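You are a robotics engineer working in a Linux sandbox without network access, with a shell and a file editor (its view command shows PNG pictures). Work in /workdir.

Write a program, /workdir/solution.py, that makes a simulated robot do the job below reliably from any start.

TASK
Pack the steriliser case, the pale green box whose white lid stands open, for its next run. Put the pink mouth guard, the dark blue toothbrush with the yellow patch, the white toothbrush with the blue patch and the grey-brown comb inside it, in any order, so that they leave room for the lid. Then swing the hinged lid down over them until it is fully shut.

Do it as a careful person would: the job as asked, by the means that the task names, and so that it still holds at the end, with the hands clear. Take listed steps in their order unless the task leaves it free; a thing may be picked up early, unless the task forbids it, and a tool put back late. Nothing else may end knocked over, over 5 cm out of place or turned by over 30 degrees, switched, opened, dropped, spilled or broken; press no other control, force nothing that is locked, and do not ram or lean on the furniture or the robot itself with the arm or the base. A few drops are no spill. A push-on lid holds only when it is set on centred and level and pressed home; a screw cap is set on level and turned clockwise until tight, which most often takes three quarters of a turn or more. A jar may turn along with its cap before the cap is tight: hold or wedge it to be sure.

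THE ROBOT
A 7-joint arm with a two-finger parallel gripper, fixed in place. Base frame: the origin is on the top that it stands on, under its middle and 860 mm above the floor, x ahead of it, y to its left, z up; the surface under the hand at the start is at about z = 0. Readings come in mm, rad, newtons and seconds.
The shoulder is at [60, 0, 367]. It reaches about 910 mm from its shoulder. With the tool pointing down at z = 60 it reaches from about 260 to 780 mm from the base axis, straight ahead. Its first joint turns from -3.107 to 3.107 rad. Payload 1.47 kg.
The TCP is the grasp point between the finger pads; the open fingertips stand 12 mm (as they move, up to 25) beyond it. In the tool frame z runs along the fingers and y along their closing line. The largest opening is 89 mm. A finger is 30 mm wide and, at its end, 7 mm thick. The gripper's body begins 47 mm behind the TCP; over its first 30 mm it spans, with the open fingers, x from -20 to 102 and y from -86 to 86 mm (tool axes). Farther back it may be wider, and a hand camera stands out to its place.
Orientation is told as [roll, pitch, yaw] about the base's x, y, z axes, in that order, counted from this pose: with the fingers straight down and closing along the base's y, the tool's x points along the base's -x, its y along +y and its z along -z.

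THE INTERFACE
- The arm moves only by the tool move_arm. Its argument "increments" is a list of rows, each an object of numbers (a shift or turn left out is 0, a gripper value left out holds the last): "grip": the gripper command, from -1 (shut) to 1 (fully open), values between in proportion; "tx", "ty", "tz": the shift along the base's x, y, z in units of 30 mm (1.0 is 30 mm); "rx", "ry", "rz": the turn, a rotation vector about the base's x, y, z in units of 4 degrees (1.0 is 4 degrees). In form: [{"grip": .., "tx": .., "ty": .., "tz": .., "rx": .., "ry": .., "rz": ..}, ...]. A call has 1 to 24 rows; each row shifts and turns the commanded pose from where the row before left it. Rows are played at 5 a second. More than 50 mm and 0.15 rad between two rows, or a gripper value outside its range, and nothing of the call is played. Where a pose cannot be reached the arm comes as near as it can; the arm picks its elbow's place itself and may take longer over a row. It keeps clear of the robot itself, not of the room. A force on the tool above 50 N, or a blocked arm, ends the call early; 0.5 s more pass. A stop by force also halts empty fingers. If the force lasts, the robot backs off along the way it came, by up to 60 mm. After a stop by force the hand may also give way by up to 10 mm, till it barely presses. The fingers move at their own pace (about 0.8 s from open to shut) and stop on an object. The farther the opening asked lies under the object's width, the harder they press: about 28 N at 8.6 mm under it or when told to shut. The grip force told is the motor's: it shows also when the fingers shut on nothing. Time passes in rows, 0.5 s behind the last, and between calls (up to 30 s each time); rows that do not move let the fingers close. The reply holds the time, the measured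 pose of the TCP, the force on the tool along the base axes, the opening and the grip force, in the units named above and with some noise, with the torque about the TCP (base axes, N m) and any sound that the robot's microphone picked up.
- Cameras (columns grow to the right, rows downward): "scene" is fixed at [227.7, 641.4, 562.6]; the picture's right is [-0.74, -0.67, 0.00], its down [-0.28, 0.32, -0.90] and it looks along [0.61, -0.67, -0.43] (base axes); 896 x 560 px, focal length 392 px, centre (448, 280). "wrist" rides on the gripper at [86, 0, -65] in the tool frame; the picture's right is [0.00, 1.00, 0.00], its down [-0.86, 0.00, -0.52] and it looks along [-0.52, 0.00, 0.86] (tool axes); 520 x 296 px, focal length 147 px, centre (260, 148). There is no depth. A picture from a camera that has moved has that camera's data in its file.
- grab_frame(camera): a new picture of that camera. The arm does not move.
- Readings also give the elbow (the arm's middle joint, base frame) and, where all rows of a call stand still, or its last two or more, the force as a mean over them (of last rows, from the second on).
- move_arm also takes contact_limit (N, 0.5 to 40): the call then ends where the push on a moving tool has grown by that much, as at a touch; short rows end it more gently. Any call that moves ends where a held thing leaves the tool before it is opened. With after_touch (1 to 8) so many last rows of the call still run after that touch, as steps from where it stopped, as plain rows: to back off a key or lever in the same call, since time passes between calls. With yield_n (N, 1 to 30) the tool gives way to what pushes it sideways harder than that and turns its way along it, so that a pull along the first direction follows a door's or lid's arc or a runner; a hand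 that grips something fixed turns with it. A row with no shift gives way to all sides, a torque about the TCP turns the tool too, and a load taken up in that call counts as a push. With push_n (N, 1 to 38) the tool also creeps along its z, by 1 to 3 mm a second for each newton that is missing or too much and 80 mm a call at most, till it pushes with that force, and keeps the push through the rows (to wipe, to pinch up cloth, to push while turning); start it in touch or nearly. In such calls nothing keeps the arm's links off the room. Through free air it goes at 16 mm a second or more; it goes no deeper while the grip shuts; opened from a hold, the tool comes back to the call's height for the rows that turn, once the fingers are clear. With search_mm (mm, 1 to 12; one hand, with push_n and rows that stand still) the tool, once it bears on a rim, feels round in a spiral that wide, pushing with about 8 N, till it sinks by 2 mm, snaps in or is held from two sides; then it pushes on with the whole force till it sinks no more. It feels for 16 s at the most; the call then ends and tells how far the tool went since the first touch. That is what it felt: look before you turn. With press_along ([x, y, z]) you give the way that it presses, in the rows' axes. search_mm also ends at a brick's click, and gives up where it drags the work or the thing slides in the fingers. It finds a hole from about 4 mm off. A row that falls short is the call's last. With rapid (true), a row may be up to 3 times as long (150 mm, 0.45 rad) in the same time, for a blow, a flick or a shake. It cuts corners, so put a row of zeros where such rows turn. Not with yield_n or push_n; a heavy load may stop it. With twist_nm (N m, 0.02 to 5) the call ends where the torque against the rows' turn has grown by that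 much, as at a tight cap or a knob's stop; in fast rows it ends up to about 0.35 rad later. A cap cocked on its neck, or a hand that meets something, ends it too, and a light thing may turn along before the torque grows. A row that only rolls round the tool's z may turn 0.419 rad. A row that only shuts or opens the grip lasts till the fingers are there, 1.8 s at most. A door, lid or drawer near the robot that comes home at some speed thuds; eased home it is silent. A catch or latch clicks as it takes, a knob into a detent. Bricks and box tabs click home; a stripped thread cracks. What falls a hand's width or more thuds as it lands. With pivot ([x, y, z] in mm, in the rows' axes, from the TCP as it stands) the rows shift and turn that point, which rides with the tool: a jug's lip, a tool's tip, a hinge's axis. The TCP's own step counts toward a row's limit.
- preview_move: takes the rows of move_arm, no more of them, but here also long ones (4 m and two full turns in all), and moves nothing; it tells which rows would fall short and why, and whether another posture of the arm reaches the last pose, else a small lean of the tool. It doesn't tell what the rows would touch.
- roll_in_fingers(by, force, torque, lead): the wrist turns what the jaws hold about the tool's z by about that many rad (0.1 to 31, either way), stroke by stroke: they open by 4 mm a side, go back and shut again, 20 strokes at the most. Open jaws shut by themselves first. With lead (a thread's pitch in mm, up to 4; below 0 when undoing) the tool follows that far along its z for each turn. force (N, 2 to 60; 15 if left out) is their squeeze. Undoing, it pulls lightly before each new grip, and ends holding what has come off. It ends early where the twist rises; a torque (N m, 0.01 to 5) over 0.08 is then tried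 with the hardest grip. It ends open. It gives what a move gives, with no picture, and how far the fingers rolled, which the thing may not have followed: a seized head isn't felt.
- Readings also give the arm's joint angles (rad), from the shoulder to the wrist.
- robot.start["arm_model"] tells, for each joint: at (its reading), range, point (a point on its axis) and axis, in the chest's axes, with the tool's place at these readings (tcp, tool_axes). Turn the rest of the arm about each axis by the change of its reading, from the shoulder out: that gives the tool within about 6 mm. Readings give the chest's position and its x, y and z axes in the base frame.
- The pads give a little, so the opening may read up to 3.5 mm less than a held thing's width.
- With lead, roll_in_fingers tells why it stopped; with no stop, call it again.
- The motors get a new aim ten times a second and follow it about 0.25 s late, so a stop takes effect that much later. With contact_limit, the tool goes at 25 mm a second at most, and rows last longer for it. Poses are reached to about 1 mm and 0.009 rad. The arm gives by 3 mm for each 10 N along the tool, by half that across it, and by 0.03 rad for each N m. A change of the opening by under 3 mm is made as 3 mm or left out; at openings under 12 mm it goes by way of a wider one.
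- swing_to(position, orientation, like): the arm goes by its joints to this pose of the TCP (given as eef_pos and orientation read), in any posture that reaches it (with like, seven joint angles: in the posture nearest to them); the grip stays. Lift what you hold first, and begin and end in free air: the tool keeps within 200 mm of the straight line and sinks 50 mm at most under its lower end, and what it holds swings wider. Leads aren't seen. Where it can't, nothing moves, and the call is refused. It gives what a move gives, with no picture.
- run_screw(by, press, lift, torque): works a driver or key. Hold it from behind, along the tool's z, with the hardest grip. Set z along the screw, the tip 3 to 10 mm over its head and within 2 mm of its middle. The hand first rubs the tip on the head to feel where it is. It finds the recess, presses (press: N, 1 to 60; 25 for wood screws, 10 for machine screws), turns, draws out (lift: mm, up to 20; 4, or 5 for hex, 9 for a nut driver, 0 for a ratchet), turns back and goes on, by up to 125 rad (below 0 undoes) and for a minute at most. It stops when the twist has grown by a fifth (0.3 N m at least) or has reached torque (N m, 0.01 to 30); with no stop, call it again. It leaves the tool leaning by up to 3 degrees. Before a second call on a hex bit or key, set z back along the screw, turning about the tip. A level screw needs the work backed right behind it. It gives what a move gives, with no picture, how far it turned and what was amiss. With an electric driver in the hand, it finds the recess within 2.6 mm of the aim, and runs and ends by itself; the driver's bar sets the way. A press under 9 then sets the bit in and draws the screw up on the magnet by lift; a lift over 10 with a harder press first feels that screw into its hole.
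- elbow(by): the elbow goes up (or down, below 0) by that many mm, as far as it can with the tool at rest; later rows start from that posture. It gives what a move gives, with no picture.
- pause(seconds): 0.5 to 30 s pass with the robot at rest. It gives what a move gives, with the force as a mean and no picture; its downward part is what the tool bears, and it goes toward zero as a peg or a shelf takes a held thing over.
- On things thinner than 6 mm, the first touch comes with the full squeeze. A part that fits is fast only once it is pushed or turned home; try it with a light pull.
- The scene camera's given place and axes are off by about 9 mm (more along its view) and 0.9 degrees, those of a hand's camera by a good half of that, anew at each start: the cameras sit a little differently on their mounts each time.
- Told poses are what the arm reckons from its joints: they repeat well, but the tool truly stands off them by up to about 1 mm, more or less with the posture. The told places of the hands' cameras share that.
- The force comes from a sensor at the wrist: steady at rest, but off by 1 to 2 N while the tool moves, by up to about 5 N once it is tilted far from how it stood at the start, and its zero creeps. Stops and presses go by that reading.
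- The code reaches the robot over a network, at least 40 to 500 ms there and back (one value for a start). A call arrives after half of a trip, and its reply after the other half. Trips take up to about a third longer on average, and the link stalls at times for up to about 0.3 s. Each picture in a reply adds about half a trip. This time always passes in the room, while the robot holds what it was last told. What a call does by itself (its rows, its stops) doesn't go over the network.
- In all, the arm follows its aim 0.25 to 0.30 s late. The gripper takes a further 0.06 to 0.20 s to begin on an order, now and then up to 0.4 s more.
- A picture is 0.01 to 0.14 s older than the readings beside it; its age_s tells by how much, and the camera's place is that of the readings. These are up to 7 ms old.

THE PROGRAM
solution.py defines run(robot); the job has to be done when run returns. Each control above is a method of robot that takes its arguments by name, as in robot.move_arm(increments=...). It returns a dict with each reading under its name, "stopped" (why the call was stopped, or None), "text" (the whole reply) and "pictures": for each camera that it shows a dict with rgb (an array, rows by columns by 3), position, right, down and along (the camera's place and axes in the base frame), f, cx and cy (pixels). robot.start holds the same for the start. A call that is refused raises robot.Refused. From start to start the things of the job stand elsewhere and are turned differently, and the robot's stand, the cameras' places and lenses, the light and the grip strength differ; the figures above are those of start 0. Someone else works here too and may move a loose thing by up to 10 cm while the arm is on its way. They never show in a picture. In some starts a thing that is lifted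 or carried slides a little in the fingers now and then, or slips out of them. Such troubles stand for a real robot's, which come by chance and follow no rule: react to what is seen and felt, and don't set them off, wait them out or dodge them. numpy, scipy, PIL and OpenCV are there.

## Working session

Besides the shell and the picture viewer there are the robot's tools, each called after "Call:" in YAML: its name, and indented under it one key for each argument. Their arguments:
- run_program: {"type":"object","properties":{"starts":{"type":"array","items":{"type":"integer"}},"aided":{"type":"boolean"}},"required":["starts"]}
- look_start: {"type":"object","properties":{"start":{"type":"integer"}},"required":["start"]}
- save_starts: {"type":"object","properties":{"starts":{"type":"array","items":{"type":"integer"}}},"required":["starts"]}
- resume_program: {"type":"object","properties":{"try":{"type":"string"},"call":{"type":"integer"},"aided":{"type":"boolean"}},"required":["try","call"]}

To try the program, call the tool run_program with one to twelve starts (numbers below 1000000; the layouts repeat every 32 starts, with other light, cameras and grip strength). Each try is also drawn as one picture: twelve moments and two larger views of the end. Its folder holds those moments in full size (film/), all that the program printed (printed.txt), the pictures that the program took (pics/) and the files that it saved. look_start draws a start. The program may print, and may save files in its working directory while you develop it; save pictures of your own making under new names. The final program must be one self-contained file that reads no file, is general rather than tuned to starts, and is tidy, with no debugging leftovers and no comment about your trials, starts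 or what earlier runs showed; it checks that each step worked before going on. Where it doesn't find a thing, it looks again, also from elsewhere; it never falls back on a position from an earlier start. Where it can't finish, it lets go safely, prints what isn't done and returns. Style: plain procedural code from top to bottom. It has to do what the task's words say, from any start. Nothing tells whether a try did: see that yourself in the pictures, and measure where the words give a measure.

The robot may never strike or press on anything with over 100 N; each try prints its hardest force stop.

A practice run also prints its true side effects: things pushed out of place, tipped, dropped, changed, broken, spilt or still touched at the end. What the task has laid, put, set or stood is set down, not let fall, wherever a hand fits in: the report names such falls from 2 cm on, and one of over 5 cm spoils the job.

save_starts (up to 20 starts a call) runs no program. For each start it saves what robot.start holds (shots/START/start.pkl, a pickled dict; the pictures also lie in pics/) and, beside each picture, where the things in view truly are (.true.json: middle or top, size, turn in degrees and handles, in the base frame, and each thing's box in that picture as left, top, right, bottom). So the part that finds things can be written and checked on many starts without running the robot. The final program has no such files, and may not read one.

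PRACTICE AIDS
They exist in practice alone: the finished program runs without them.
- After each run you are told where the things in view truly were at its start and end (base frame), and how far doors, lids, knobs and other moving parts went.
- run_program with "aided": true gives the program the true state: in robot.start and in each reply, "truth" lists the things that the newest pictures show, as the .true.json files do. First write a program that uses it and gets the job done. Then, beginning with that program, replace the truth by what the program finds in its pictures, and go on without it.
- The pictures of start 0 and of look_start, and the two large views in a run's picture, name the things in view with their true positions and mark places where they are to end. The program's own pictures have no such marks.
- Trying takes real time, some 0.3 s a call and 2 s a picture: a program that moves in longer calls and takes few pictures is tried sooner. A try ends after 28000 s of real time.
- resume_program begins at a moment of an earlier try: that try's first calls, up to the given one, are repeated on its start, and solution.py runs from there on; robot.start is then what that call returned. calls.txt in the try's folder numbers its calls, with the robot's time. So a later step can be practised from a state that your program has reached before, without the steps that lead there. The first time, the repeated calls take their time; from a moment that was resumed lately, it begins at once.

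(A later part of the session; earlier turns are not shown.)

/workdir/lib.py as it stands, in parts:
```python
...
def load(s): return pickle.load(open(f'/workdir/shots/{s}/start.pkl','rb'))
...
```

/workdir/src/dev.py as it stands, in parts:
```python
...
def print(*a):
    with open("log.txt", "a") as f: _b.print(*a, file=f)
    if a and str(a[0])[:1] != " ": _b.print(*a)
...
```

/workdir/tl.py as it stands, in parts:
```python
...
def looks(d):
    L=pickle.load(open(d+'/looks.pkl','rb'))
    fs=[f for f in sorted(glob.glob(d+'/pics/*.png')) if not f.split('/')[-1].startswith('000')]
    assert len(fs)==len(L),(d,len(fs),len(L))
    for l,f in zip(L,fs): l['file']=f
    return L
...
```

View /workdir/v/m.jpg

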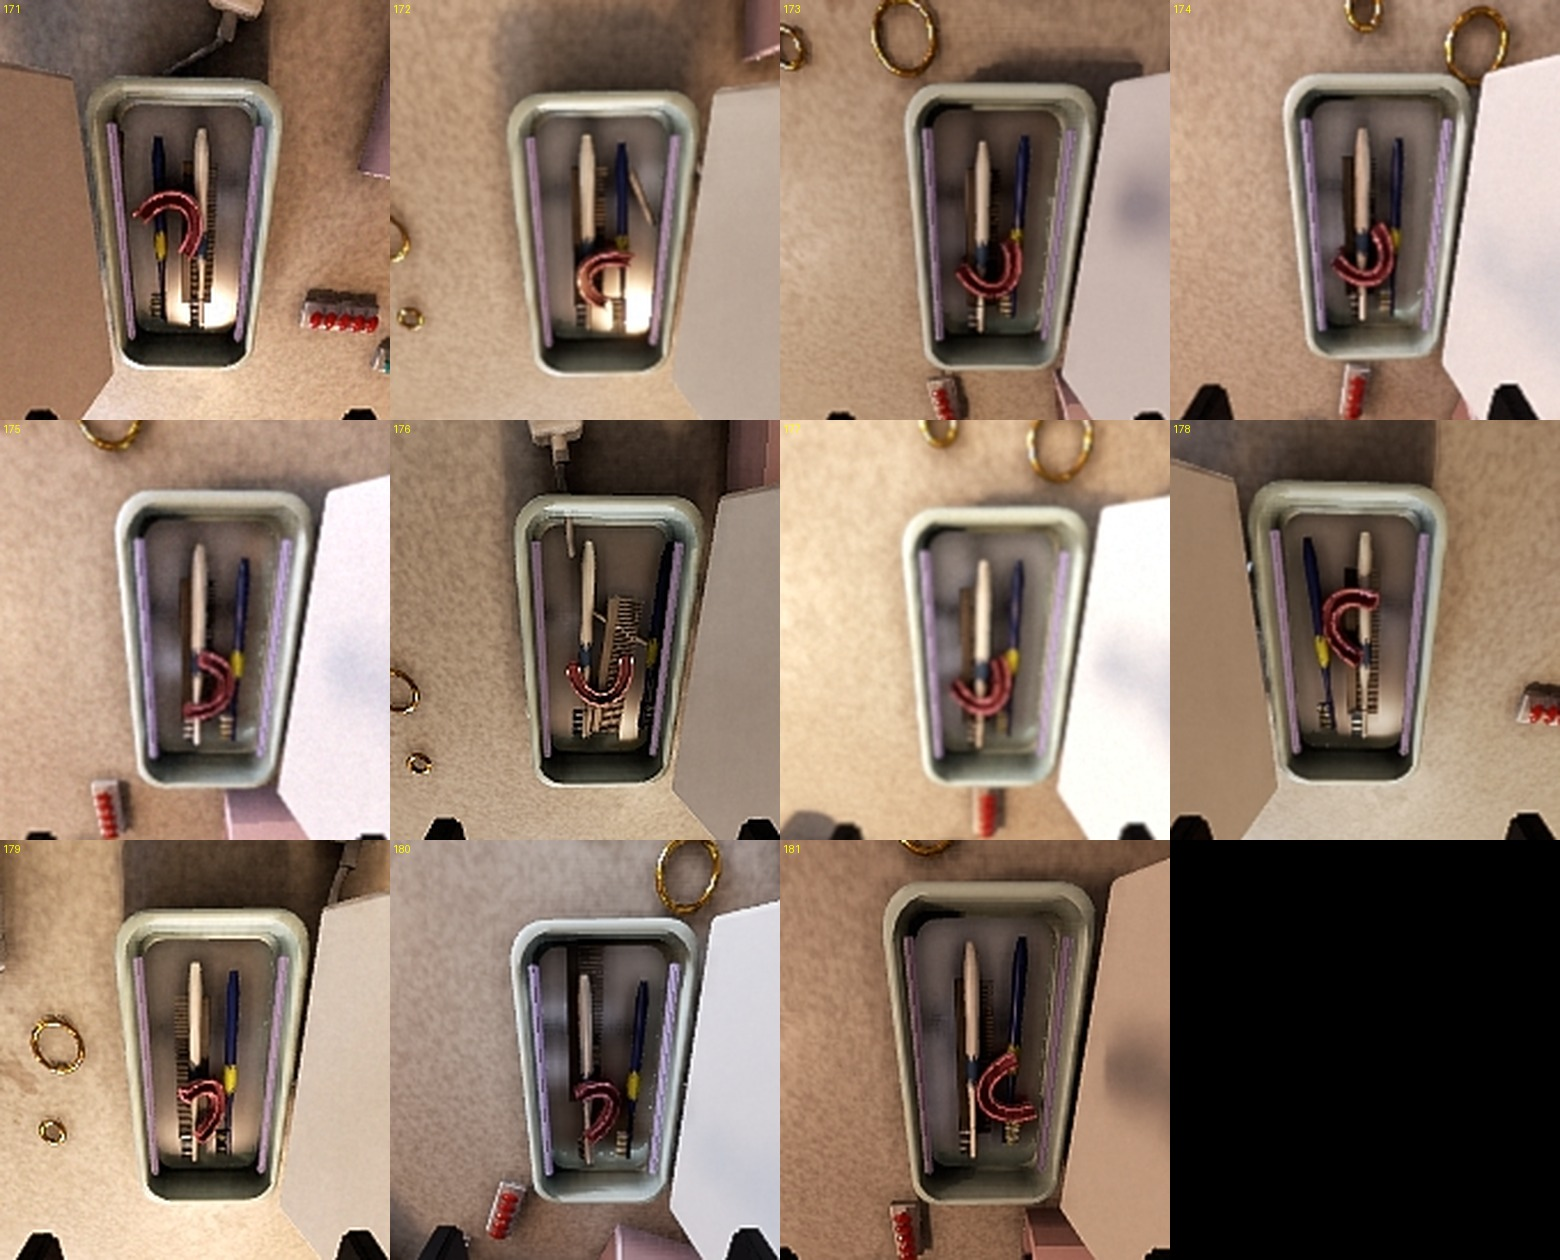

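```bash
cd /workdir && cat > solution.py <<'E'
def run(robot):
    s = robot.start
    print(s["stopped"], s["eef_pos"], s["orientation"], s["contact_force"], s["torque"], s["width"])
    print([line for line in s["text"].split("\n") if line.startswith("heard")])
E
```

```text
(no output)
```

Call:
resume_program:
  try: "035_start176"
  call: 24

```text
start 176: the program ran to its end; ended at 54 s after 0 calls; force stops 0; side effects: comb was dropped, not set down; comb was let fall 6 cm into its place; picture: runs/036_start176/film.png
truly, at the start (base frame, mm): mouth guard middle [208.0, 327.0, 6.0], turned 110.0 degrees; UV steriliser middle [481.0, 69.0, 39.0], turned 126.0 degrees; toothbrush middle [383.0, 314.0, 6.0], turned -47.0 degrees; toothbrush middle [315.0, 334.0, 6.0], turned -47.0 degrees; comb middle [492.0, 347.0, 3.0], turned -139.0 degrees; UV steriliser lid middle [411.0, 17.0, 144.0], turned to 98.5 degrees (shut 0.0, open 105.0); nail lamp start button middle [438.0, -184.0, 94.0], slid to -0.0 (shut 0.0, open 3.0); nail lamp middle [437.0, -182.0, 46.0], turned -135.0 degrees; nail lamp plug middle [526.0, -342.0, 130.0], turned -135.0 degrees; nail polish bottle middle [240.0, -141.0, 36.0], turned -135.0 degrees; red gel nail stand middle [339.0, 14.0, 13.0], turned -135.0 degrees; nail polish bottle middle [184.0, -113.0, 36.0], turned -115.0 degrees
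truly, at the end (base frame, mm): mouth guard middle [208.0, 327.0, 6.0], turned 110.0 degrees; UV steriliser middle [481.0, 69.0, 39.0], turned 126.0 degrees; toothbrush middle [383.0, 314.0, 6.0], turned -47.0 degrees; toothbrush middle [315.0, 334.0, 6.0], turned -47.0 degrees; comb middle [501.0, 102.0, 102.0], turned 133.0 degrees; UV steriliser lid middle [411.0, 17.0, 144.0], turned to 98.5 degrees (shut 0.0, open 105.0); UV steriliser start button middle [509.0, 144.0, 43.0], slid to -0.0 (shut 0.0, open 3.0); UV steriliser cord middle [516.0, 23.0, 19.0]; UV steriliser plug middle [613.0, -45.0, 22.0], turned -134.0 degrees; red gel nail stand middle [339.0, 14.0, 13.0], turned -135.0 degrees; brass hoop middle [629.0, 233.0, 3.0], turned -135.0 degrees; gold ring middle [573.0, 304.0, 3.0], turned -135.0 degrees; ultrasonic bath start button middle [741.0, 270.0, 55.0], slid to -0.0 (shut 0.0, open 3.0); nail lamp middle [437.0, -182.0, 46.0], turned -135.0 degrees; silver bangle middle [679.0, 325.0, 4.0], turned -135.0 degrees; teal gel nail stand middle [233.0, -21.0, 13.0], turned -135.0 degrees
truly, parts that move: UV steriliser lid turns from 0 (shut) to 105 (open) degrees: 98.5 at the start, 98.5 to 98.5 on the way, 98.5 at the end; nail lamp start button slides from 0 (shut) to 3 (open) mm: -0 at the start, -0 to -0 on the way, -0 at the end; UV steriliser start button slides from 0 (shut) to 3 (open) mm: -0 at the start, -0 to -0 on the way, -0 at the end; wax warmer dial turns from 0 (shut) to 240 (open) degrees: 0 at the start, 0 to 0 on the way, 0 at the end; ultrasonic bath start button slides from 0 (shut) to 3 (open) mm: -0 at the start, -0 to -0 on the way, -0 at the end; ultrasonic bath lid turns from 0 (shut) to 105 (open) degrees: -0 at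 the start, -0 to -0 on the way, -0 at the end
None [501.7, 100.8, 127.9] [-0.002, 0.002, 2.313] [0.0, 0.4, -0.1] [-0.05, -0.01, 0.0] 30.0
[]
```

Call:
resume_program:
  try: "035_start180"
  call: 24

```text
start 180: the program ran to its end; ended at 50 s after 0 calls; force stops 0; side effects: comb is still touched; picture: runs/037_start180/film.png
truly, at the start (base frame, mm): mouth guard middle [136.0, 260.0, 6.0], turned 175.0 degrees; UV steriliser middle [475.0, 88.0, 35.0], turned -113.0 degrees; toothbrush middle [348.0, 278.0, 6.0], turned -47.0 degrees; toothbrush middle [280.0, 299.0, 6.0], turned -47.0 degrees; comb middle [389.0, 512.0, 3.0], turned 175.0 degrees; UV steriliser lid middle [551.0, 55.0, 145.0], turned to 100.0 degrees (shut 0.0, open 105.0); UV steriliser start button middle [396.0, 73.0, 35.0], slid to -0.0 (shut 0.0, open 3.0); red gel nail stand middle [304.0, -21.0, 13.0], turned -135.0 degrees; gold ring middle [537.0, 269.0, 3.0], turned -135.0 degrees; brass hoop middle [594.0, 198.0, 3.0], turned -135.0 degrees; nail lamp start button middle [403.0, -219.0, 94.0], slid to -0.0 (shut 0.0, open 3.0); teal gel nail stand middle [198.0, -57.0, 13.0], turned -135.0 degrees
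truly, at the end (base frame, mm): mouth guard middle [136.0, 260.0, 6.0], turned 175.0 degrees; UV steriliser middle [475.0, 88.0, 35.0], turned -113.0 degrees; toothbrush middle [348.0, 278.0, 6.0], turned -47.0 degrees; toothbrush middle [280.0, 299.0, 6.0], turned -47.0 degrees; comb middle [432.0, 217.0, 103.0], turned 98.0 degrees; UV steriliser lid middle [551.0, 55.0, 145.0], turned to 100.0 degrees (shut 0.0, open 105.0); gold ring middle [537.0, 269.0, 3.0], turned -135.0 degrees; UV steriliser start button middle [396.0, 73.0, 35.0], slid to -0.0 (shut 0.0, open 3.0); brass hoop middle [594.0, 198.0, 3.0], turned -135.0 degrees; silver bangle middle [643.0, 290.0, 4.0], turned -135.0 degrees; water jug middle [608.0, 439.0, 73.0], turned 115.0 degrees; ultrasonic bath start button middle [706.0, 235.0, 55.0], slid to -0.0 (shut 0.0, open 3.0); red gel nail stand middle [304.0, -21.0, 13.0], turned -135.0 degrees; ultrasonic bath lid middle [794.0, 196.0, 114.0], turned to -0.0 degrees (shut 0.0, open 105.0); ultrasonic bath middle [791.0, 199.0, 55.0], turned -135.0 degrees; teal gel nail stand middle [198.0, -57.0, 13.0], turned -135.0 degrees
truly, parts that move: UV steriliser lid turns from 0 (shut) to 105 (open) degrees: 100 at the start, 100 to 100 on the way, 100 at the end; UV steriliser start button slides from 0 (shut) to 3 (open) mm: -0 at the start, -0 to -0 on the way, -0 at the end; nail lamp start button slides from 0 (shut) to 3 (open) mm: -0 at the start, -0 to -0 on the way, -0 at the end; ultrasonic bath start button slides from 0 (shut) to 3 (open) mm: -0 at the start, -0 to -0 on the way, -0 at the end; ultrasonic bath lid turns from 0 (shut) to 105 (open) degrees: -0 at the start, -0 to -0 on the way, -0 at the end
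None [431.6, 220.4, 128.0] [-0.002, 0.003, 1.712] [-0.1, 0.0, 0.0] [0.01, -0.02, -0.01] 30.0
[]
```

Call:
resume_program:
  try: "035_start180"
  call: 25

```text
start 180: the program ran to its end; ended at 55 s after 0 calls; force stops 0; side effects: comb is still touched; picture: runs/038_start180/film.png
truly, at the start (base frame, mm): mouth guard middle [136.0, 260.0, 6.0], turned 175.0 degrees; UV steriliser middle [475.0, 88.0, 35.0], turned -113.0 degrees; toothbrush middle [348.0, 278.0, 6.0], turned -47.0 degrees; toothbrush middle [280.0, 299.0, 6.0], turned -47.0 degrees; comb middle [389.0, 512.0, 3.0], turned 175.0 degrees; UV steriliser lid middle [551.0, 55.0, 145.0], turned to 100.0 degrees (shut 0.0, open 105.0); UV steriliser start button middle [396.0, 73.0, 35.0], slid to -0.0 (shut 0.0, open 3.0); red gel nail stand middle [304.0, -21.0, 13.0], turned -135.0 degrees; gold ring middle [537.0, 269.0, 3.0], turned -135.0 degrees; brass hoop middle [594.0, 198.0, 3.0], turned -135.0 degrees; nail lamp start button middle [403.0, -219.0, 94.0], slid to -0.0 (shut 0.0, open 3.0); teal gel nail stand middle [198.0, -57.0, 13.0], turned -135.0 degrees
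truly, at the end (base frame, mm): mouth guard middle [136.0, 260.0, 6.0], turned 175.0 degrees; UV steriliser middle [475.0, 88.0, 35.0], turned -113.0 degrees; toothbrush middle [348.0, 278.0, 6.0], turned -47.0 degrees; toothbrush middle [280.0, 299.0, 6.0], turned -47.0 degrees; comb middle [450.0, 95.0, 106.0], turned 66.0 degrees; UV steriliser lid middle [551.0, 55.0, 145.0], turned to 100.0 degrees (shut 0.0, open 105.0); UV steriliser start button middle [396.0, 73.0, 35.0], slid to -0.0 (shut 0.0, open 3.0); UV steriliser cord middle [542.0, -1.0, 16.0]; brass hoop middle [594.0, 198.0, 3.0], turned -135.0 degrees; red gel nail stand middle [304.0, -21.0, 13.0], turned -135.0 degrees; gold ring middle [537.0, 269.0, 3.0], turned -135.0 degrees; ultrasonic bath start button middle [706.0, 235.0, 55.0], slid to -0.0 (shut 0.0, open 3.0); silver bangle middle [643.0, 290.0, 4.0], turned -135.0 degrees; teal gel nail stand middle [198.0, -57.0, 13.0], turned -135.0 degrees; nail lamp start button middle [403.0, -219.0, 94.0], slid to -0.0 (shut 0.0, open 3.0); nail lamp middle [402.0, -218.0, 46.0], turned -135.0 degrees
truly, parts that move: UV steriliser lid turns from 0 (shut) to 105 (open) degrees: 100 at the start, 100 to 100 on the way, 100 at the end; UV steriliser start button slides from 0 (shut) to 3 (open) mm: -0 at the start, -0 to -0 on the way, -0 at the end; nail lamp start button slides from 0 (shut) to 3 (open) mm: -0 at the start, -0 to -0 on the way, -0 at the end; ultrasonic bath lid turns from 0 (shut) to 105 (open) degrees: -0 at the start, -0 to -0 on the way, -0 at the end; ultrasonic bath start button slides from 0 (shut) to 3 (open) mm: -0 at the start, -0 to -0 on the way, -0 at the end
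None [450.8, 97.9, 127.8] [-0.012, 0.0, 1.143] [0.1, 0.0, -0.1] [0.0, 0.01, -0.01] 30.0
[]
```

```bash
cd /workdir && cp old/sol_034.py solution.py && md5sum solution.py
```

```text
5fde46acdfcae4dcbc1d660cb0dae57a  solution.py
```

```bash
cd /workdir; cat > t_grip.py <<'E'
import glob, pickle, numpy as np
from scipy.spatial.transform import Rotation
rows = []
for f in sorted(glob.glob('runs/0[123]*/looks.pkl')):
    try: L = pickle.load(open(f, 'rb'))
    except Exception: continue
    for l in L:
        if l.get('stage') == 'carry comb' and l.get('truth') and l['width'] > 20:
            t = [t for t in l['truth'] if t['name'] == 'comb']
            if not t: continue
            R = Rotation.from_euler('xyz', l['orientation']).as_matrix() @ np.diag([-1, 1, -1])
            p = (np.array(t[0]['centre']) - l['eef_pos']) @ R
            rows.append((f[5:17].strip('/l'), p.round(1).tolist(), round(t[0]['tilt'], 1), l['width'], round(np.degrees(np.arccos(-R[2, 2])))))
for r in rows: print(*r)
print(t[0].keys())
E
./py t_grip.py | cut -c1-200
```

```text
014_start64 [-1.0, -0.2, 24.2] 1 30.0 7
014_start65 [0.6, 0.5, 22.7] 1 30.0 1
014_start66 [4.3, -0.0, 21.8] 1 30.0 1
014_start70 [-1.0, -0.3, 22.2] 1 30.0 1
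014_start76 [3.8, -0.1, 22.7] 2 30.0 2
014_start77 [0.8, 0.2, 22.2] 1 30.0 1
014_start85 [0.0, -0.5, 22.0] 1 30.0 1
014_start89 [-0.2, 0.1, 22.8] 0 30.0 0
014_start90 [0.4, -0.5, 23.2] 0 30.0 0
014_start91 [-16.8, -0.6, 32.4] 174 30.0 11
014_start93 [2.8, -0.4, 22.0] 1 30.1 0
014_start95 [1.9, 0.3, 23.0] 0 30.0 0
015_start66 [4.2, -0.0, 21.8] 1 30.0 1
015_start66 [4.6, 0.6, 21.6] 1 30.0 1
015_start66 [4.6, 0.2, 21.9] 1 30.0 1
015_start66 [4.0, -0.0, 21.8] 1 30.0 1
015_start66 [4.5, 0.7, 22.1] 1 30.0 1
015_start66 [4.5, 0.7, 23.1] 2 38.9 1
015_start66 [5.6, 0.3, 90.9] 2 38.9 1
015_start66 [6.4, 17.4, 106.6] 2 38.9 1
016_start66 [4.2, -0.1, 21.4] 1 30.0 1
016_start66 [4.2, -0.4, 26.3] 2 38.9 1
016_start66 [3.5, 17.2, 106.3] 2 38.9 1
017_start66 [4.4, 0.1, 21.6] 1 30.0 1
017_start66 [4.4, 0.0, 25.6] 2 38.9 1
017_start66 [5.5, 18.7, 106.8] 2 38.9 1
018_start66 [4.2, -0.1, 21.4] 1 30.0 1
018_start66 [4.2, -0.4, 26.3] 2 38.9 1
018_start66 [3.5, 17.2, 106.3] 2 38.9 1
020_start30 [2.8, 0.3, 21.9] 1 30.0 1
020_start30 [21.8, 0.1, 23.5] 2 30.0 1
020_start4 [0.3, 0.2, 21.7] 0 30.0 0
020_start4 [1.1, 0.3, 23.5] 1 30.0 0
020_start5 [-12.6, 0.7, 23.0] 13 30.3 20
020_start5 [-1.7, 0.8, 22.1] 180 29.9 0
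020_start6 [-2.1, -0.2, 21.9] 2 30.0 2
021_start7 [14.1, -1.0, 26.5] 173 30.0 2
022_start13 [-1.3, -0.5, 22.4] 2 30.1 1
022_start13 [-16.8, -0.3, 27.3] 3 30.1 5
022_start3 [0.5, 0.3, 24.0] 0 30.0 0
022_start3 [-1.9, 2.6, 30.7] 13 35.1 19
022_start3 [-1.3, 2.9, 30.4] 11 35.1 21
022_start3 [-1.4, 2.2, 30.0] 11 35.1 21
022_start8 [-1.7, 0.4, 22.8] 0 29.9 0
022_start8 [-7.4, -1.1, 27.9] 13 31.2 19
022_start9 [-0.3, -0.3, 21.4] 0 30.1 0
023_start11 [-0.4, 0.8, 21.9] 2 29.9 2
023_start14 [-1.2, 0.2, 21.9] 0 30.0 0
023_start15 [-1.4, 0.3, 22.1] 1 30.1 1
023_start17 [-18.4, -0.2, 22.3] 1 30.0 1
023_start18 [-0.6, 0.3, 21.9] 0 29.9 0
023_start19 [10.2, -0.3, 36.6] 16 30.1 9
023_start20 [1.4, 0.2, 22.8] 1 30.0 1
023_start22 [-0.7, 0.4, 21.8] 0 29.9 0
023_start24 [-17.6, 0.2, 22.4] 179 30.0 1
023_start42 [0.9, 0.0, 22.1] 1 30.1 1
023_start48 [0.4, 0.8, 25.1] 1 30.0 1
025_start106 [0.1, 0.7, 22.6] 1 30.0 1
025_start106 [20.7, -0.3, 23.0] 3 30.0 0
025_start8 [-0.8, -0.2, 22.0] 1 29.9 1
025_start8 [2.6, -0.5, 23.9] 0 29.9 0
025_start9 [-19.9, 0.0, 22.3] 0 30.1 0
025_start9 [-6.2, 0.0, 21.2] 14 30.4 10
027_start13 [-2.2, 0.0, 22.0] 1 30.1 1
027_start19 [0.6, 0.1, 22.4] 0 30.1 0
027_start22 [2.9, 0.4, 22.8] 0 29.9 0
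027_start25 [-1.8, 0.2, 22.0] 2 29.9 2
027_start4 [1.9, -0.0, 24.8] 0 30.0 0
027_start8 [-1.8, -0.2, 25.5] 0 29.9 0
030_start140 [1.2, 0.3, 22.3] 0 30.1 0
031_start10 [2.8, -1.1, 22.2] 1 30.1 1
031_start20 [-2.4, 0.6, 22.5] 1 30.0 1
031_start21 [0.6, 0.1, 21.6] 1 30.0 1
031_start27 [-6.3, 0.1, 24.4] 6 29.9 10
031_start3 [0.3, -0.1, 21.4] 1 30.0 1
031_start30 [2.2, 0.0, 21.9] 0 30.0 0
032_start140 [3.6, -0.4, 22.9] 0 30.1 0
032_start21 [0.0, -0.0, 22.1] 2 30.0 2
032_start27 [-6.1, -0.5, 24.4] 6 29.9 10
032_start30 [1.8, -0.2, 22.2] 0 30.0 0
dict_keys(['name', 'centre', 'size', 'yaw', 'tilt', 'foot_top_z'])
```

```bash
cd /workdir; md5sum solution.py old/sol_034.py
```

```text
5fde46acdfcae4dcbc1d660cb0dae57a  solution.py
5fde46acdfcae4dcbc1d660cb0dae57a  old/sol_034.py
```

Call:
run_program:
  starts: [182,183,184,185,186,187,188,189,190,191]

```text
start 182: the program ran to its end; ended at 366 s after 168 calls; force stops 0; side effects: comb was dropped, not set down; comb was let fall 6 cm into its place; picture: runs/039_start182/film.png
truly, at the start (base frame, mm): mouth guard middle [304.0, 200.0, 6.0], turned 113.0 degrees; UV steriliser middle [513.0, 102.0, 35.0], turned -165.0 degrees; toothbrush middle [383.0, 314.0, 6.0], turned -47.0 degrees; toothbrush middle [315.0, 334.0, 6.0], turned -47.0 degrees; comb middle [157.0, 293.0, 3.0], turned -59.0 degrees; UV steriliser lid middle [534.0, 22.0, 145.0], turned to 100.1 degrees (shut 0.0, open 105.0); face wash bottle middle [446.0, -332.0, 659.0], turned -135.0 degrees; nail lamp start button middle [438.0, -184.0, 94.0], slid to -0.0 (shut 0.0, open 3.0); UV steriliser start button middle [453.0, 155.0, 35.0], slid to -0.0 (shut 0.0, open 3.0); nail lamp middle [437.0, -182.0, 46.0],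 turned -135.0 degrees; UV steriliser plug middle [615.0, -49.0, 22.0], turned -135.0 degrees
truly, at the end (base frame, mm): UV steriliser middle [513.0, 102.0, 35.0], turned -165.0 degrees; UV steriliser lid middle [512.0, 108.0, 76.0], turned to -0.0 degrees (shut 0.0, open 105.0); UV steriliser start button middle [453.0, 155.0, 35.0], slid to -0.0 (shut 0.0, open 3.0); UV steriliser cord middle [562.0, 10.0, 35.0]; brass hoop middle [629.0, 233.0, 3.0], turned -135.0 degrees; gold ring middle [573.0, 304.0, 3.0], turned -135.0 degrees; UV steriliser plug middle [615.0, -49.0, 22.0], turned -135.0 degrees; red gel nail stand middle [339.0, 14.0, 13.0], turned -135.0 degrees; ultrasonic bath start button middle [741.0, 270.0, 55.0], slid to -0.0 (shut 0.0, open 3.0); silver bangle middle [679.0, 325.0, 4.0], turned -135.0 degrees; nail lamp start button middle [438.0, -184.0, 94.0], slid to -0.0 (shut 0.0, open 3.0); ultrasonic bath lid middle [829.0, 231.0, 114.0], turned to -0.0 degrees (shut 0.0, open 105.0); nail lamp middle [437.0, -182.0, 46.0], turned -135.0 degrees; ultrasonic bath middle [826.0, 235.0, 55.0], turned -135.0 degrees; teal gel nail stand middle [233.0, -21.0, 13.0], turned -135.0 degrees
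truly, parts that move: UV steriliser lid turns from 0 (shut) to 105 (open) degrees: 100.1 at the start, -0 to 100.3 on the way, -0 at the end; nail lamp start button slides from 0 (shut) to 3 (open) mm: -0 at the start, -0 to -0 on the way, -0 at the end; UV steriliser start button slides from 0 (shut) to 3 (open) mm: -0 at the start, -0 to -0 on the way, -0 at the end; ultrasonic bath start button slides from 0 (shut) to 3 (open) mm: -0 at the start, -0 to -0 on the way, -0 at the end; ultrasonic bath lid turns from 0 (shut) to 105 (open) degrees: -0 at the start, -0 to -0 on the way, -0 at the end; wax warmer dial turns from 0 (shut) to 240 (open) degrees: 0 at the start, 0 to 0 on the way, 0 at the end
The comb slipped out of the fingers.
The blue toothbrush slipped out of the fingers.
Not done: the comb fell into the case instead of being set down.
The case is packed and its lid is shut.

start 183: the program ran to its end; ended at 339 s after 148 calls; force stops 0; side effects: none; picture: runs/039_start183/film.png
truly, at the start (base frame, mm): mouth guard middle [279.0, 75.0, 6.0], turned 28.0 degrees; UV steriliser middle [508.0, 119.0, 35.0], turned 91.0 degrees; toothbrush middle [383.0, 314.0, 6.0], turned -47.0 degrees; toothbrush middle [315.0, 334.0, 6.0], turned -47.0 degrees; comb middle [359.0, 461.0, 3.0], turned 52.0 degrees; UV steriliser lid middle [425.0, 117.0, 145.0], turned to 100.2 degrees (shut 0.0, open 105.0)
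truly, at the end (base frame, mm): UV steriliser middle [507.0, 119.0, 35.0], turned 91.0 degrees; UV steriliser lid middle [514.0, 119.0, 76.0], turned to -0.0 degrees (shut 0.0, open 105.0); UV steriliser cord middle [425.0, 71.0, 14.0]; UV steriliser plug middle [403.0, 60.0, 20.0], turned -137.0 degrees; brass hoop middle [629.0, 233.0, 3.0], turned -135.0 degrees; gold ring middle [573.0, 304.0, 3.0], turned -135.0 degrees; ultrasonic bath start button middle [741.0, 270.0, 55.0], slid to -0.0 (shut 0.0, open 3.0); ultrasonic bath lid middle [829.0, 231.0, 114.0], turned to -0.0 degrees (shut 0.0, open 105.0); red gel nail stand middle [339.0, 14.0, 13.0], turned -135.0 degrees; silver bangle middle [679.0, 325.0, 4.0], turned -135.0 degrees; nail lamp start button middle [438.0, -184.0, 94.0], slid to -0.0 (shut 0.0, open 3.0); ultrasonic bath middle [826.0, 234.0, 55.0], turned -135.0 degrees; nail lamp middle [437.0, -182.0, 46.0], turned -135.0 degrees; ultrasonic bath plug middle [929.0, 61.0, 130.0], turned -135.0 degrees; water jug middle [643.0, 474.0, 73.0], turned 115.0 degrees; teal gel nail stand middle [233.0, -21.0, 13.0], turned -135.0 degrees
truly, parts that move: UV steriliser lid turns from 0 (shut) to 105 (open) degrees: 100.2 at the start, -0 to 105 on the way, -0 at the end; ultrasonic bath start button slides from 0 (shut) to 3 (open) mm: -0 at the start, -0 to -0 on the way, -0 at the end; nail lamp start button slides from 0 (shut) to 3 (open) mm: -0 at the start, -0 to -0 on the way, -0 at the end; ultrasonic bath lid turns from 0 (shut) to 105 (open) degrees: -0 at the start, -0 to -0 on the way, -0 at the end; wax warmer dial turns from 0 (shut) to 240 (open) degrees: 0 at the start, 0 to 0 on the way, 0 at the end; UV steriliser start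 button slides from 0 (shut) to 3 (open) mm: -0 at the start, -0 to -0 on the way, -0 at the end
The case is packed and its lid is shut.

start 184: the program ran to its end; ended at 306 s after 137 calls; force stops 0; side effects: none; picture: runs/039_start184/film.png
truly, at the start (base frame, mm): mouth guard middle [186.0, 203.0, 6.0], turned 46.0 degrees; UV steriliser middle [481.0, 156.0, 35.0], turned -135.0 degrees; toothbrush middle [383.0, 314.0, 6.0], turned -47.0 degrees; toothbrush middle [315.0, 334.0, 6.0], turned -47.0 degrees; comb middle [449.0, 558.0, 3.0], turned 139.0 degrees; UV steriliser lid middle [539.0, 97.0, 145.0], turned to 100.1 degrees (shut 0.0, open 105.0); sun lotion bottle middle [640.0, -138.0, 681.0], turned -128.0 degrees; make-up remover bottle middle [700.0, -78.0, 674.0], turned -135.0 degrees; UV steriliser start button middle [402.0, 171.0, 35.0], slid to -0.0 (shut 0.0, open 3.0); sonic fluid bottle middle [760.0, -18.0, 666.0], turned -142.0 degrees; nail lamp start button middle [438.0, -184.0, 94.0], slid to -0.0 (shut 0.0, open 3.0); red gel nail stand middle [339.0, 14.0, 13.0], turned -135.0 degrees
truly, at the end (base frame, mm): UV steriliser middle [483.0, 155.0, 35.0], turned -135.0 degrees; UV steriliser lid middle [478.0, 159.0, 76.0], turned to -0.0 degrees (shut 0.0, open 105.0); UV steriliser start button middle [403.0, 171.0, 35.0], slid to -0.0 (shut 0.0, open 3.0); UV steriliser cord middle [572.0, 46.0, 16.0]; gold ring middle [573.0, 304.0, 3.0], turned -135.0 degrees; brass hoop middle [629.0, 233.0, 3.0], turned -135.0 degrees; red gel nail stand middle [339.0, 14.0, 13.0], turned -135.0 degrees; ultrasonic bath start button middle [741.0, 270.0, 55.0], slid to -0.0 (shut 0.0, open 3.0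); UV steriliser plug middle [616.0, -50.0, 22.0], turned -135.0 degrees; silver bangle middle [679.0, 325.0, 4.0], turned -135.0 degrees; teal gel nail stand middle [233.0, -21.0, 13.0], turned -135.0 degrees; water jug middle [643.0, 474.0, 73.0], turned 115.0 degrees; nail lamp start button middle [438.0, -184.0, 94.0], slid to -0.0 (shut 0.0, open 3.0); ultrasonic bath lid middle [829.0, 231.0, 114.0], turned to -0.0 degrees (shut 0.0, open 105.0); nail lamp middle [437.0, -182.0, 46.0], turned -135.0 degrees; ultrasonic bath middle [826.0, 235.0, 55.0], turned -135.0 degrees
truly, parts that move: UV steriliser lid turns from 0 (shut) to 105 (open) degrees: 100.1 at the start, -0 to 105 on the way, -0 at the end; UV steriliser start button slides from 0 (shut) to 3 (open) mm: -0 at the start, -0 to -0 on the way, -0 at the end; nail lamp start button slides from 0 (shut) to 3 (open) mm: -0 at the start, -0 to -0 on the way, -0 at the end; ultrasonic bath start button slides from 0 (shut) to 3 (open) mm: -0 at the start, -0 to -0 on the way, -0 at the end; ultrasonic bath lid turns from 0 (shut) to 105 (open) degrees: -0 at the start, -0 to -0 on the way, -0 at the end
The case is packed and its lid is shut.

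start 185: the program ran to its end; ended at 465 s after 212 calls; force stops 0; side effects: none; picture: runs/039_start185/film.png
truly, at the start (base frame, mm): mouth guard middle [209.0, -58.0, 6.0], turned -8.0 degrees; UV steriliser middle [77.0, -485.0, 38.0], turned -131.0 degrees; toothbrush middle [314.0, -383.0, 6.0], turned -137.0 degrees; toothbrush middle [334.0, -315.0, 6.0], turned -137.0 degrees; comb middle [468.0, -337.0, 3.0], turned -47.0 degrees; UV steriliser lid middle [144.0, -540.0, 147.0], turned to 103.0 degrees (shut 0.0, open 105.0)
truly, at the end (base frame, mm): UV steriliser middle [78.0, -485.0, 38.0], turned -132.0 degrees; UV steriliser lid middle [73.0, -480.0, 79.0], turned to -0.0 degrees (shut 0.0, open 105.0); UV steriliser cord middle [61.0, -586.0, 13.0]; red gel nail stand middle [14.0, -339.0, 13.0], turned 135.0 degrees; nail lamp start button middle [-184.0, -438.0, 94.0], slid to -0.0 (shut 0.0, open 3.0); UV steriliser plug middle [-50.0, -617.0, 22.0], turned 134.0 degrees; nail lamp middle [-182.0, -437.0, 46.0], turned 135.0 degrees; teal gel nail stand middle [-21.0, -233.0, 13.0], turned 135.0 degrees; brass hoop middle [233.0, -629.0, 3.0], turned 135.0 degrees; nail polish bottle middle [-141.0, -240.0, 36.0], turned 135.0 degrees; gold ring middle [304.0, -573.0, 3.0], turned 135.0 degrees; nail polish bottle middle [-113.0, -184.0, 36.0], turned 155.0 degrees; ultrasonic bath start button middle [270.0, -741.0, 55.0], slid to -0.0 (shut 0.0, open 3.0); silver bangle middle [325.0, -679.0, 4.0], turned 135.0 degrees; ultrasonic bath lid middle [231.0, -829.0, 114.0], turned to -0.0 degrees (shut 0.0, open 105.0)
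truly, parts that move: UV steriliser lid turns from 0 (shut) to 105 (open) degrees: 103 at the start, -0 to 104.1 on the way, -0 at the end; UV steriliser start button slides from 0 (shut) to 3 (open) mm: -0 at the start, -0 to -0 on the way, -0 at the end; ultrasonic bath start button slides from 0 (shut) to 3 (open) mm: -0 at the start, -0 to -0 on the way, -0 at the end; nail lamp start button slides from 0 (shut) to 3 (open) mm: -0 at the start, -0 to -0 on the way, -0 at the end; ultrasonic bath lid turns from 0 (shut) to 105 (open) degrees: -0 at the start, -0 to -0 on the way, -0 at the end; nail drawer slides from 0 (shut) to 400 (open) mm: 0 at the start, 0 to 0 on the way, 0 at the end; battery drawer slides from 0 (shut) to 400 (open) mm: 0 at the start, 0 to 0 on the way, 0 at the end; wax warmer dial turns from 0 (shut) to 240 (open) degrees: 0 at the start, 0 to 0 on the way, 0 at the end
The mouth guard slipped out of the fingers.
The mouth guard slipped out of the fingers.
The case is packed and its lid is shut.

start 186: the program ran to its end; ended at 347 s after 150 calls; force stops 0; side effects: none; picture: runs/039_start186/film.png
truly, at the start (base frame, mm): mouth guard middle [285.0, 15.0, 6.0], turned 16.0 degrees; UV steriliser middle [520.0, -193.0, 35.0], turned -97.0 degrees; toothbrush middle [592.0, -49.0, 6.0], turned -92.0 degrees; toothbrush middle [559.0, 13.0, 6.0], turned -92.0 degrees; comb middle [444.0, 127.0, 3.0], turned -42.0 degrees; UV steriliser lid middle [602.0, -203.0, 145.0], turned to 100.1 degrees (shut 0.0, open 105.0); nail lamp start button middle [280.0, -440.0, 94.0], slid to -0.0 (shut 0.0, open 3.0); UV steriliser start button middle [448.0, -230.0, 35.0], slid to -0.0 (shut 0.0, open 3.0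); sun lotion bottle middle [455.0, -550.0, 681.0], turned -173.0 degrees; face wash bottle middle [180.0, -550.0, 659.0], turned 180.0 degrees; red gel nail stand middle [350.0, -230.0, 13.0], turned 180.0 degrees; teal gel nail stand middle [250.0, -180.0, 13.0], turned 180.0 degrees; make-up remover bottle middle [540.0, -550.0, 674.0], turned 180.0 degrees
truly, at the end (base frame, mm): UV steriliser middle [524.0, -194.0, 35.0], turned -97.0 degrees; UV steriliser lid middle [517.0, -193.0, 76.0], turned to -0.0 degrees (shut 0.0, open 105.0); UV steriliser start button middle [452.0, -231.0, 35.0], slid to -0.0 (shut 0.0, open 3.0); UV steriliser cord middle [620.0, -203.0, 36.0]; UV steriliser plug middle [600.0, -269.0, 22.0], turned 177.0 degrees; red gel nail stand middle [350.0, -230.0, 13.0], turned 180.0 degrees; teal gel nail stand middle [250.0, -180.0, 13.0], turned 180.0 degrees; gold ring middle [720.0, -190.0, 3.0], turned 180.0 degrees; brass hoop middle [710.0, -280.0, 3.0], turned 180.0 degrees; nail lamp start button middle [280.0, -440.0, 94.0], slid to -0.0 (shut 0.0, open 3.0); nail lamp middle [280.0, -438.0, 46.0], turned 180.0 degrees; nail polish bottle middle [170.0, -270.0, 36.0], turned 180.0 degrees; nail polish bottle middle [150.0, -210.0, 36.0], turned -160.0 degrees; ultrasonic bath start button middle [815.0, -333.0, 55.0], slid to -0.0 (shut 0.0, open 3.0); silver bangle middle [810.0, -250.0, 4.0], turned 180.0 degrees
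truly, parts that move: UV steriliser lid turns from 0 (shut) to 105 (open) degrees: 100.1 at the start, -0 to 105 on the way, -0 at the end; nail lamp start button slides from 0 (shut) to 3 (open) mm: -0 at the start, -0 to -0 on the way, -0 at the end; UV steriliser start button slides from 0 (shut) to 3 (open) mm: -0 at the start, -0 to -0 on the way, -0 at the end; ultrasonic bath start button slides from 0 (shut) to 3 (open) mm: -0 at the start, -0 to -0 on the way, -0 at the end; nail drawer slides from 0 (shut) to 400 (open) mm: 0 at the start, 0 to 0 on the way, 0 at the end; ultrasonic bath lid turns from 0 (shut) to 105 (open) degrees: -0 at the start, -0 to -0 on the way, -0 at the end; wax warmer dial turns from 0 (shut) to 240 (open) degrees: 0 at the start, 0 to 0 on the way, 0 at the end; battery drawer slides from 0 (shut) to 400 (open) mm: 0 at the start, 0 to 0 on the way, 0 at the end
The case is packed and its lid is shut.

start 187: the program ran to its end; ended at 353 s after 140 calls; force stops 0; side effects: none; picture: runs/039_start187/film.png
truly, at the start (base frame, mm): mouth guard middle [107.0, 288.0, 6.0], turned 67.0 degrees; UV steriliser middle [479.0, 134.0, 35.0], turned -129.0 degrees; toothbrush middle [383.0, 314.0, 6.0], turned -47.0 degrees; toothbrush middle [315.0, 334.0, 6.0], turned -47.0 degrees; comb middle [441.0, 596.0, 3.0], turned 122.0 degrees; UV steriliser lid middle [544.0, 82.0, 145.0], turned to 100.1 degrees (shut 0.0, open 105.0); UV steriliser start button middle [399.0, 141.0, 35.0], slid to -0.0 (shut 0.0, open 3.0); red gel nail stand middle [339.0, 14.0, 13.0], turned -135.0 degrees; teal gel nail stand middle [233.0, -21.0, 13.0], turned -135.0 degrees
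truly, at the end (base frame, mm): UV steriliser middle [480.0, 134.0, 35.0], turned -129.0 degrees; UV steriliser lid middle [475.0, 138.0, 76.0], turned to -0.0 degrees (shut 0.0, open 105.0); UV steriliser start button middle [399.0, 141.0, 35.0], slid to -0.0 (shut 0.0, open 3.0); UV steriliser cord middle [577.0, 41.0, 15.0]; red gel nail stand middle [339.0, 14.0, 13.0], turned -135.0 degrees; gold ring middle [573.0, 304.0, 3.0], turned -135.0 degrees; brass hoop middle [629.0, 233.0, 3.0], turned -135.0 degrees; UV steriliser plug middle [615.0, -49.0, 22.0], turned -135.0 degrees; ultrasonic bath start button middle [741.0, 270.0, 55.0], slid to -0.0 (shut 0.0, open 3.0); teal gel nail stand middle [233.0, -21.0, 13.0], turned -135.0 degrees; nail lamp start button middle [438.0, -184.0, 94.0], slid to -0.0 (shut 0.0, open 3.0); silver bangle middle [679.0, 325.0, 4.0], turned -135.0 degrees; nail lamp middle [437.0, -182.0, 46.0], turned -135.0 degrees; water jug middle [643.0, 474.0, 73.0], turned 115.0 degrees; ultrasonic bath lid middle [829.0, 231.0, 114.0], turned to -0.0 degrees (shut 0.0, open 105.0); nail polish bottle middle [240.0, -141.0, 36.0], turned -135.0 degrees
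truly, parts that move: UV steriliser lid turns from 0 (shut) to 105 (open) degrees: 100.1 at the start, -0 to 100.3 on the way, -0 at the end; UV steriliser start button slides from 0 (shut) to 3 (open) mm: -0 at the start, -0 to -0 on the way, -0 at the end; ultrasonic bath start button slides from 0 (shut) to 3 (open) mm: -0 at the start, -0 to -0 on the way, -0 at the end; ultrasonic bath lid turns from 0 (shut) to 105 (open) degrees: -0 at the start, -0 to -0 on the way, -0 at the end; nail lamp start button slides from 0 (shut) to 3 (open) mm: -0 at the start, -0 to -0 on the way, -0 at the end
The case is packed and its lid is shut.

start 188: the program ran to its end; ended at 314 s after 138 calls; force stops 0; side effects: none; picture: runs/039_start188/film.png
truly, at the start (base frame, mm): mouth guard middle [355.0, 494.0, 6.0], turned 25.0 degrees; UV steriliser middle [493.0, 134.0, 35.0], turned -84.0 degrees; toothbrush middle [383.0, 314.0, 6.0], turned -47.0 degrees; toothbrush middle [315.0, 334.0, 6.0], turned -47.0 degrees; comb middle [517.0, 412.0, 3.0], turned 123.0 degrees; UV steriliser lid middle [575.0, 142.0, 145.0], turned to 100.0 degrees (shut 0.0, open 105.0); nail lamp start button middle [438.0, -184.0, 94.0], slid to -0.0 (shut 0.0, open 3.0); UV steriliser start button middle [431.0, 82.0, 35.0], slid to -0.0 (shut 0.0, open 3.0); nail lamp middle [437.0, -182.0, 46.0], turned -135.0 degrees; red gel nail stand middle [339.0, 14.0, 13.0], turned -135.0 degrees; sun lotion bottle middle [640.0, -138.0, 681.0], turned -128.0 degrees; nail polish bottle middle [240.0, -141.0, 36.0], turned -135.0 degrees; teal gel nail stand middle [233.0, -21.0, 13.0], turned -135.0 degrees; make-up remover bottle middle [700.0, -78.0, 674.0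], turned -135.0 degrees; nail lamp plug middle [526.0, -342.0, 130.0], turned -135.0 degrees; UV steriliser plug middle [615.0, -49.0, 22.0], turned -136.0 degrees
truly, at the end (base frame, mm): UV steriliser middle [493.0, 134.0, 35.0], turned -84.0 degrees; UV steriliser lid middle [487.0, 133.0, 76.0], turned to -0.0 degrees (shut 0.0, open 105.0); UV steriliser start button middle [431.0, 83.0, 35.0], slid to -0.0 (shut 0.0, open 3.0); UV steriliser cord middle [582.0, 61.0, 14.0]; red gel nail stand middle [339.0, 14.0, 13.0], turned -135.0 degrees; brass hoop middle [629.0, 233.0, 3.0], turned -135.0 degrees; gold ring middle [573.0, 304.0, 3.0], turned -135.0 degrees; UV steriliser plug middle [615.0, -49.0, 22.0], turned -136.0 degrees; nail lamp start button middle [438.0, -184.0, 94.0], slid to -0.0 (shut 0.0, open 3.0); teal gel nail stand middle [233.0, -21.0, 13.0], turned -135.0 degrees; ultrasonic bath start button middle [741.0, 270.0, 55.0], slid to -0.0 (shut 0.0, open 3.0); nail lamp middle [437.0, -182.0, 46.0], turned -135.0 degrees; silver bangle middle [679.0, 325.0, 4.0], turned -135.0 degrees; ultrasonic bath lid middle [829.0, 231.0, 114.0], turned to -0.0 degrees (shut 0.0, open 105.0); nail polish bottle middle [240.0, -141.0, 36.0], turned -135.0 degrees; nail polish bottle middle [184.0, -113.0, 36.0], turned -115.0 degrees
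truly, parts that move: UV steriliser lid turns from 0 (shut) to 105 (open) degrees: 100 at the start, 0 to 100.3 on the way, -0 at the end; nail lamp start button slides from 0 (shut) to 3 (open) mm: -0 at the start, -0 to -0 on the way, -0 at the end; UV steriliser start button slides from 0 (shut) to 3 (open) mm: -0 at the start, -0 to -0 on the way, -0 at the end; wax warmer dial turns from 0 (shut) to 240 (open) degrees: 0 at the start, 0 to 0 on the way, 0 at the end; ultrasonic bath start button slides from 0 (shut) to 3 (open) mm: -0 at the start, -0 to -0 on the way, -0 at the end; ultrasonic bath lid turns from 0 (shut) to 105 (open) degrees: -0 at the start, -0 to -0 on the way, -0 at the end; nail drawer slides from 0 (shut) to 400 (open) mm: 0 at the start, 0 to 0 on the way, 0 at the end
The case is packed and its lid is shut.

start 189: the program ran to its end; ended at 324 s after 143 calls; force stops 0; side effects: none; picture: runs/039_start189/film.png
truly, at the start (base frame, mm): mouth guard middle [230.0, 103.0, 6.0], turned 138.0 degrees; UV steriliser middle [485.0, 120.0, 35.0], turned 120.0 degrees; toothbrush middle [348.0, 278.0, 6.0], turned -47.0 degrees; toothbrush middle [280.0, 299.0, 6.0], turned -47.0 degrees; comb middle [376.0, 444.0, 3.0], turned 75.0 degrees; UV steriliser lid middle [413.0, 79.0, 145.0], turned to 100.0 degrees (shut 0.0, open 105.0); red gel nail stand middle [304.0, -21.0, 13.0], turned -135.0 degrees; sun lotion bottle middle [605.0, -173.0, 681.0], turned -128.0 degrees
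truly, at the end (base frame, mm): UV steriliser middle [485.0, 120.0, 35.0], turned 120.0 degrees; UV steriliser lid middle [491.0, 123.0, 76.0], turned to -0.0 degrees (shut 0.0, open 105.0); UV steriliser cord middle [489.0, 10.0, 21.0]; brass hoop middle [594.0, 198.0, 3.0], turned -135.0 degrees; gold ring middle [537.0, 269.0, 3.0], turned -135.0 degrees; ultrasonic bath start button middle [706.0, 235.0, 55.0], slid to -0.0 (shut 0.0, open 3.0); ultrasonic bath lid middle [794.0, 196.0, 114.0], turned to -0.0 degrees (shut 0.0, open 105.0); silver bangle middle [643.0, 290.0, 4.0], turned -135.0 degrees; UV steriliser plug middle [580.0, -84.0, 22.0], turned -134.0 degrees; ultrasonic bath middle [791.0, 199.0, 55.0], turned -135.0 degrees; water jug middle [608.0, 438.0, 73.0], turned 115.0 degrees; red gel nail stand middle [304.0, -21.0, 13.0], turned -135.0 degrees; ultrasonic bath plug middle [894.0, 25.0, 130.0], turned -135.0 degrees; nail lamp start button middle [403.0, -219.0, 94.0], slid to -0.0 (shut 0.0, open 3.0); ultrasonic bath cord middle [877.0, 66.0, 29.0]; nail lamp middle [402.0, -218.0, 46.0], turned -135.0 degrees
truly, parts that move: UV steriliser lid turns from 0 (shut) to 105 (open) degrees: 100 at the start, -0 to 100.2 on the way, -0 at the end; ultrasonic bath start button slides from 0 (shut) to 3 (open) mm: -0 at the start, -0 to -0 on the way, -0 at the end; ultrasonic bath lid turns from 0 (shut) to 105 (open) degrees: -0 at the start, -0 to -0 on the way, -0 at the end; nail lamp start button slides from 0 (shut) to 3 (open) mm: -0 at the start, -0 to -0 on the way, -0 at the end; nail drawer slides from 0 (shut) to 400 (open) mm: 0 at the start, 0 to 0 on the way, 0 at the end; UV steriliser start button slides from 0 (shut)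 to 3 (open) mm: -0 at the start, -0 to -0 on the way, -0 at the end
The case is packed and its lid is shut.

start 190: the program ran to its end; ended at 455 s after 202 calls; force stops 0; side effects: none; picture: runs/039_start190/film.png
truly, at the start (base frame, mm): mouth guard middle [128.0, -168.0, 6.0], turned 51.0 degrees; UV steriliser middle [177.0, -438.0, 35.0], turned 113.0 degrees; toothbrush middle [314.0, -383.0, 6.0], turned -137.0 degrees; toothbrush middle [334.0, -315.0, 6.0], turned -137.0 degrees; comb middle [475.0, -322.0, 3.0], turned 33.0 degrees; UV steriliser lid middle [101.0, -471.0, 145.0], turned to 100.1 degrees (shut 0.0, open 105.0); UV steriliser start button middle [221.0, -371.0, 35.0], slid to -0.0 (shut 0.0, open 3.0)
truly, at the end (base frame, mm): UV steriliser middle [176.0, -439.0, 35.0], turned 113.0 degrees; UV steriliser lid middle [182.0, -436.0, 76.0], turned to -0.0 degrees (shut 0.0, open 105.0); gold ring middle [304.0, -573.0, 3.0], turned 135.0 degrees; UV steriliser cord middle [39.0, -520.0, 16.0]; brass hoop middle [233.0, -629.0, 3.0], turned 135.0 degrees; red gel nail stand middle [14.0, -339.0, 13.0], turned 135.0 degrees; teal gel nail stand middle [-21.0, -233.0, 13.0], turned 135.0 degrees; UV steriliser plug middle [-49.0, -615.0, 22.0], turned 135.0 degrees; nail lamp start button middle [-184.0, -438.0, 94.0], slid to -0.0 (shut 0.0, open 3.0)
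truly, parts that move: UV steriliser lid turns from 0 (shut) to 105 (open) degrees: 100.1 at the start, -0 to 100.3 on the way, -0 at the end; UV steriliser start button slides from 0 (shut) to 3 (open) mm: -0 at the start, -0 to -0 on the way, -0 at the end; ultrasonic bath start button slides from 0 (shut) to 3 (open) mm: -0 at the start, -0 to -0 on the way, -0 at the end; nail lamp start button slides from 0 (shut) to 3 (open) mm: -0 at the start, -0 to -0 on the way, -0 at the end; wax warmer dial turns from 0 (shut) to 240 (open) degrees: 0 at the start, 0 to 0 on the way, 0 at the end
The comb slipped out of the fingers.
The mouth guard slipped out of the fingers.
The case is packed and its lid is shut.

start 191: the program ran to its end; ended at 329 s after 137 calls; force stops 0; side effects: none; picture: runs/039_start191/film.png
truly, at the start (base frame, mm): mouth guard middle [235.0, 90.0, 6.0], turned 40.0 degrees; UV steriliser middle [426.0, -161.0, 35.0], turned -172.0 degrees; toothbrush middle [492.0, -49.0, 6.0], turned -92.0 degrees; toothbrush middle [459.0, 13.0, 6.0], turned -92.0 degrees; comb middle [622.0, 98.0, 3.0], turned -141.0 degrees; UV steriliser lid middle [438.0, -243.0, 145.0], turned to 100.1 degrees (shut 0.0, open 105.0); UV steriliser start button middle [372.0, -101.0, 35.0], slid to -0.0 (shut 0.0, open 3.0)
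truly, at the end (base frame, mm): UV steriliser middle [426.0, -162.0, 35.0], turned -172.0 degrees; UV steriliser lid middle [425.0, -156.0, 76.0], turned to -0.0 degrees (shut 0.0, open 105.0); UV steriliser start button middle [372.0, -103.0, 35.0], slid to -0.0 (shut 0.0, open 3.0); UV steriliser cord middle [393.0, -257.0, 42.0]; UV steriliser plug middle [350.0, -309.0, 22.0], turned 179.0 degrees; red gel nail stand middle [250.0, -230.0, 13.0], turned 180.0 degrees; gold ring middle [620.0, -190.0, 3.0], turned 180.0 degrees; brass hoop middle [610.0, -280.0, 3.0], turned 180.0 degrees; teal gel nail stand middle [150.0, -180.0, 13.0], turned 180.0 degrees; silver bangle middle [710.0, -250.0, 4.0], turned 180.0 degrees; water jug middle [790.0, -120.0, 73.0], turned 70.0 degrees; ultrasonic bath start button middle [715.0, -333.0, 55.0], slid to -0.0 (shut 0.0, open 3.0); nail lamp start button middle [180.0, -440.0, 94.0], slid to -0.0 (shut 0.0, open 3.0)
truly, parts that move: UV steriliser lid turns from 0 (shut) to 105 (open) degrees: 100.1 at the start, -0 to 100.3 on the way, -0 at the end; UV steriliser start button slides from 0 (shut) to 3 (open) mm: -0 at the start, -0 to -0 on the way, -0 at the end; ultrasonic bath start button slides from 0 (shut) to 3 (open) mm: -0 at the start, -0 to -0 on the way, -0 at the end; nail lamp start button slides from 0 (shut) to 3 (open) mm: -0 at the start, -0 to -0 on the way, -0 at the end; nail drawer slides from 0 (shut) to 400 (open) mm: 0 at the start, 0 to 0 on the way, 0 at the end; battery drawer slides from 0 (shut) to 400 (open) mm: 0 at the start, 0 to 0 on the way, 0 at the end; ultrasonic bath lid turns from 0 (shut) to 105 (open) degrees: -0 at the start, -0 to -0 on the way, -0 at the end
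The case is packed and its lid is shut.
```

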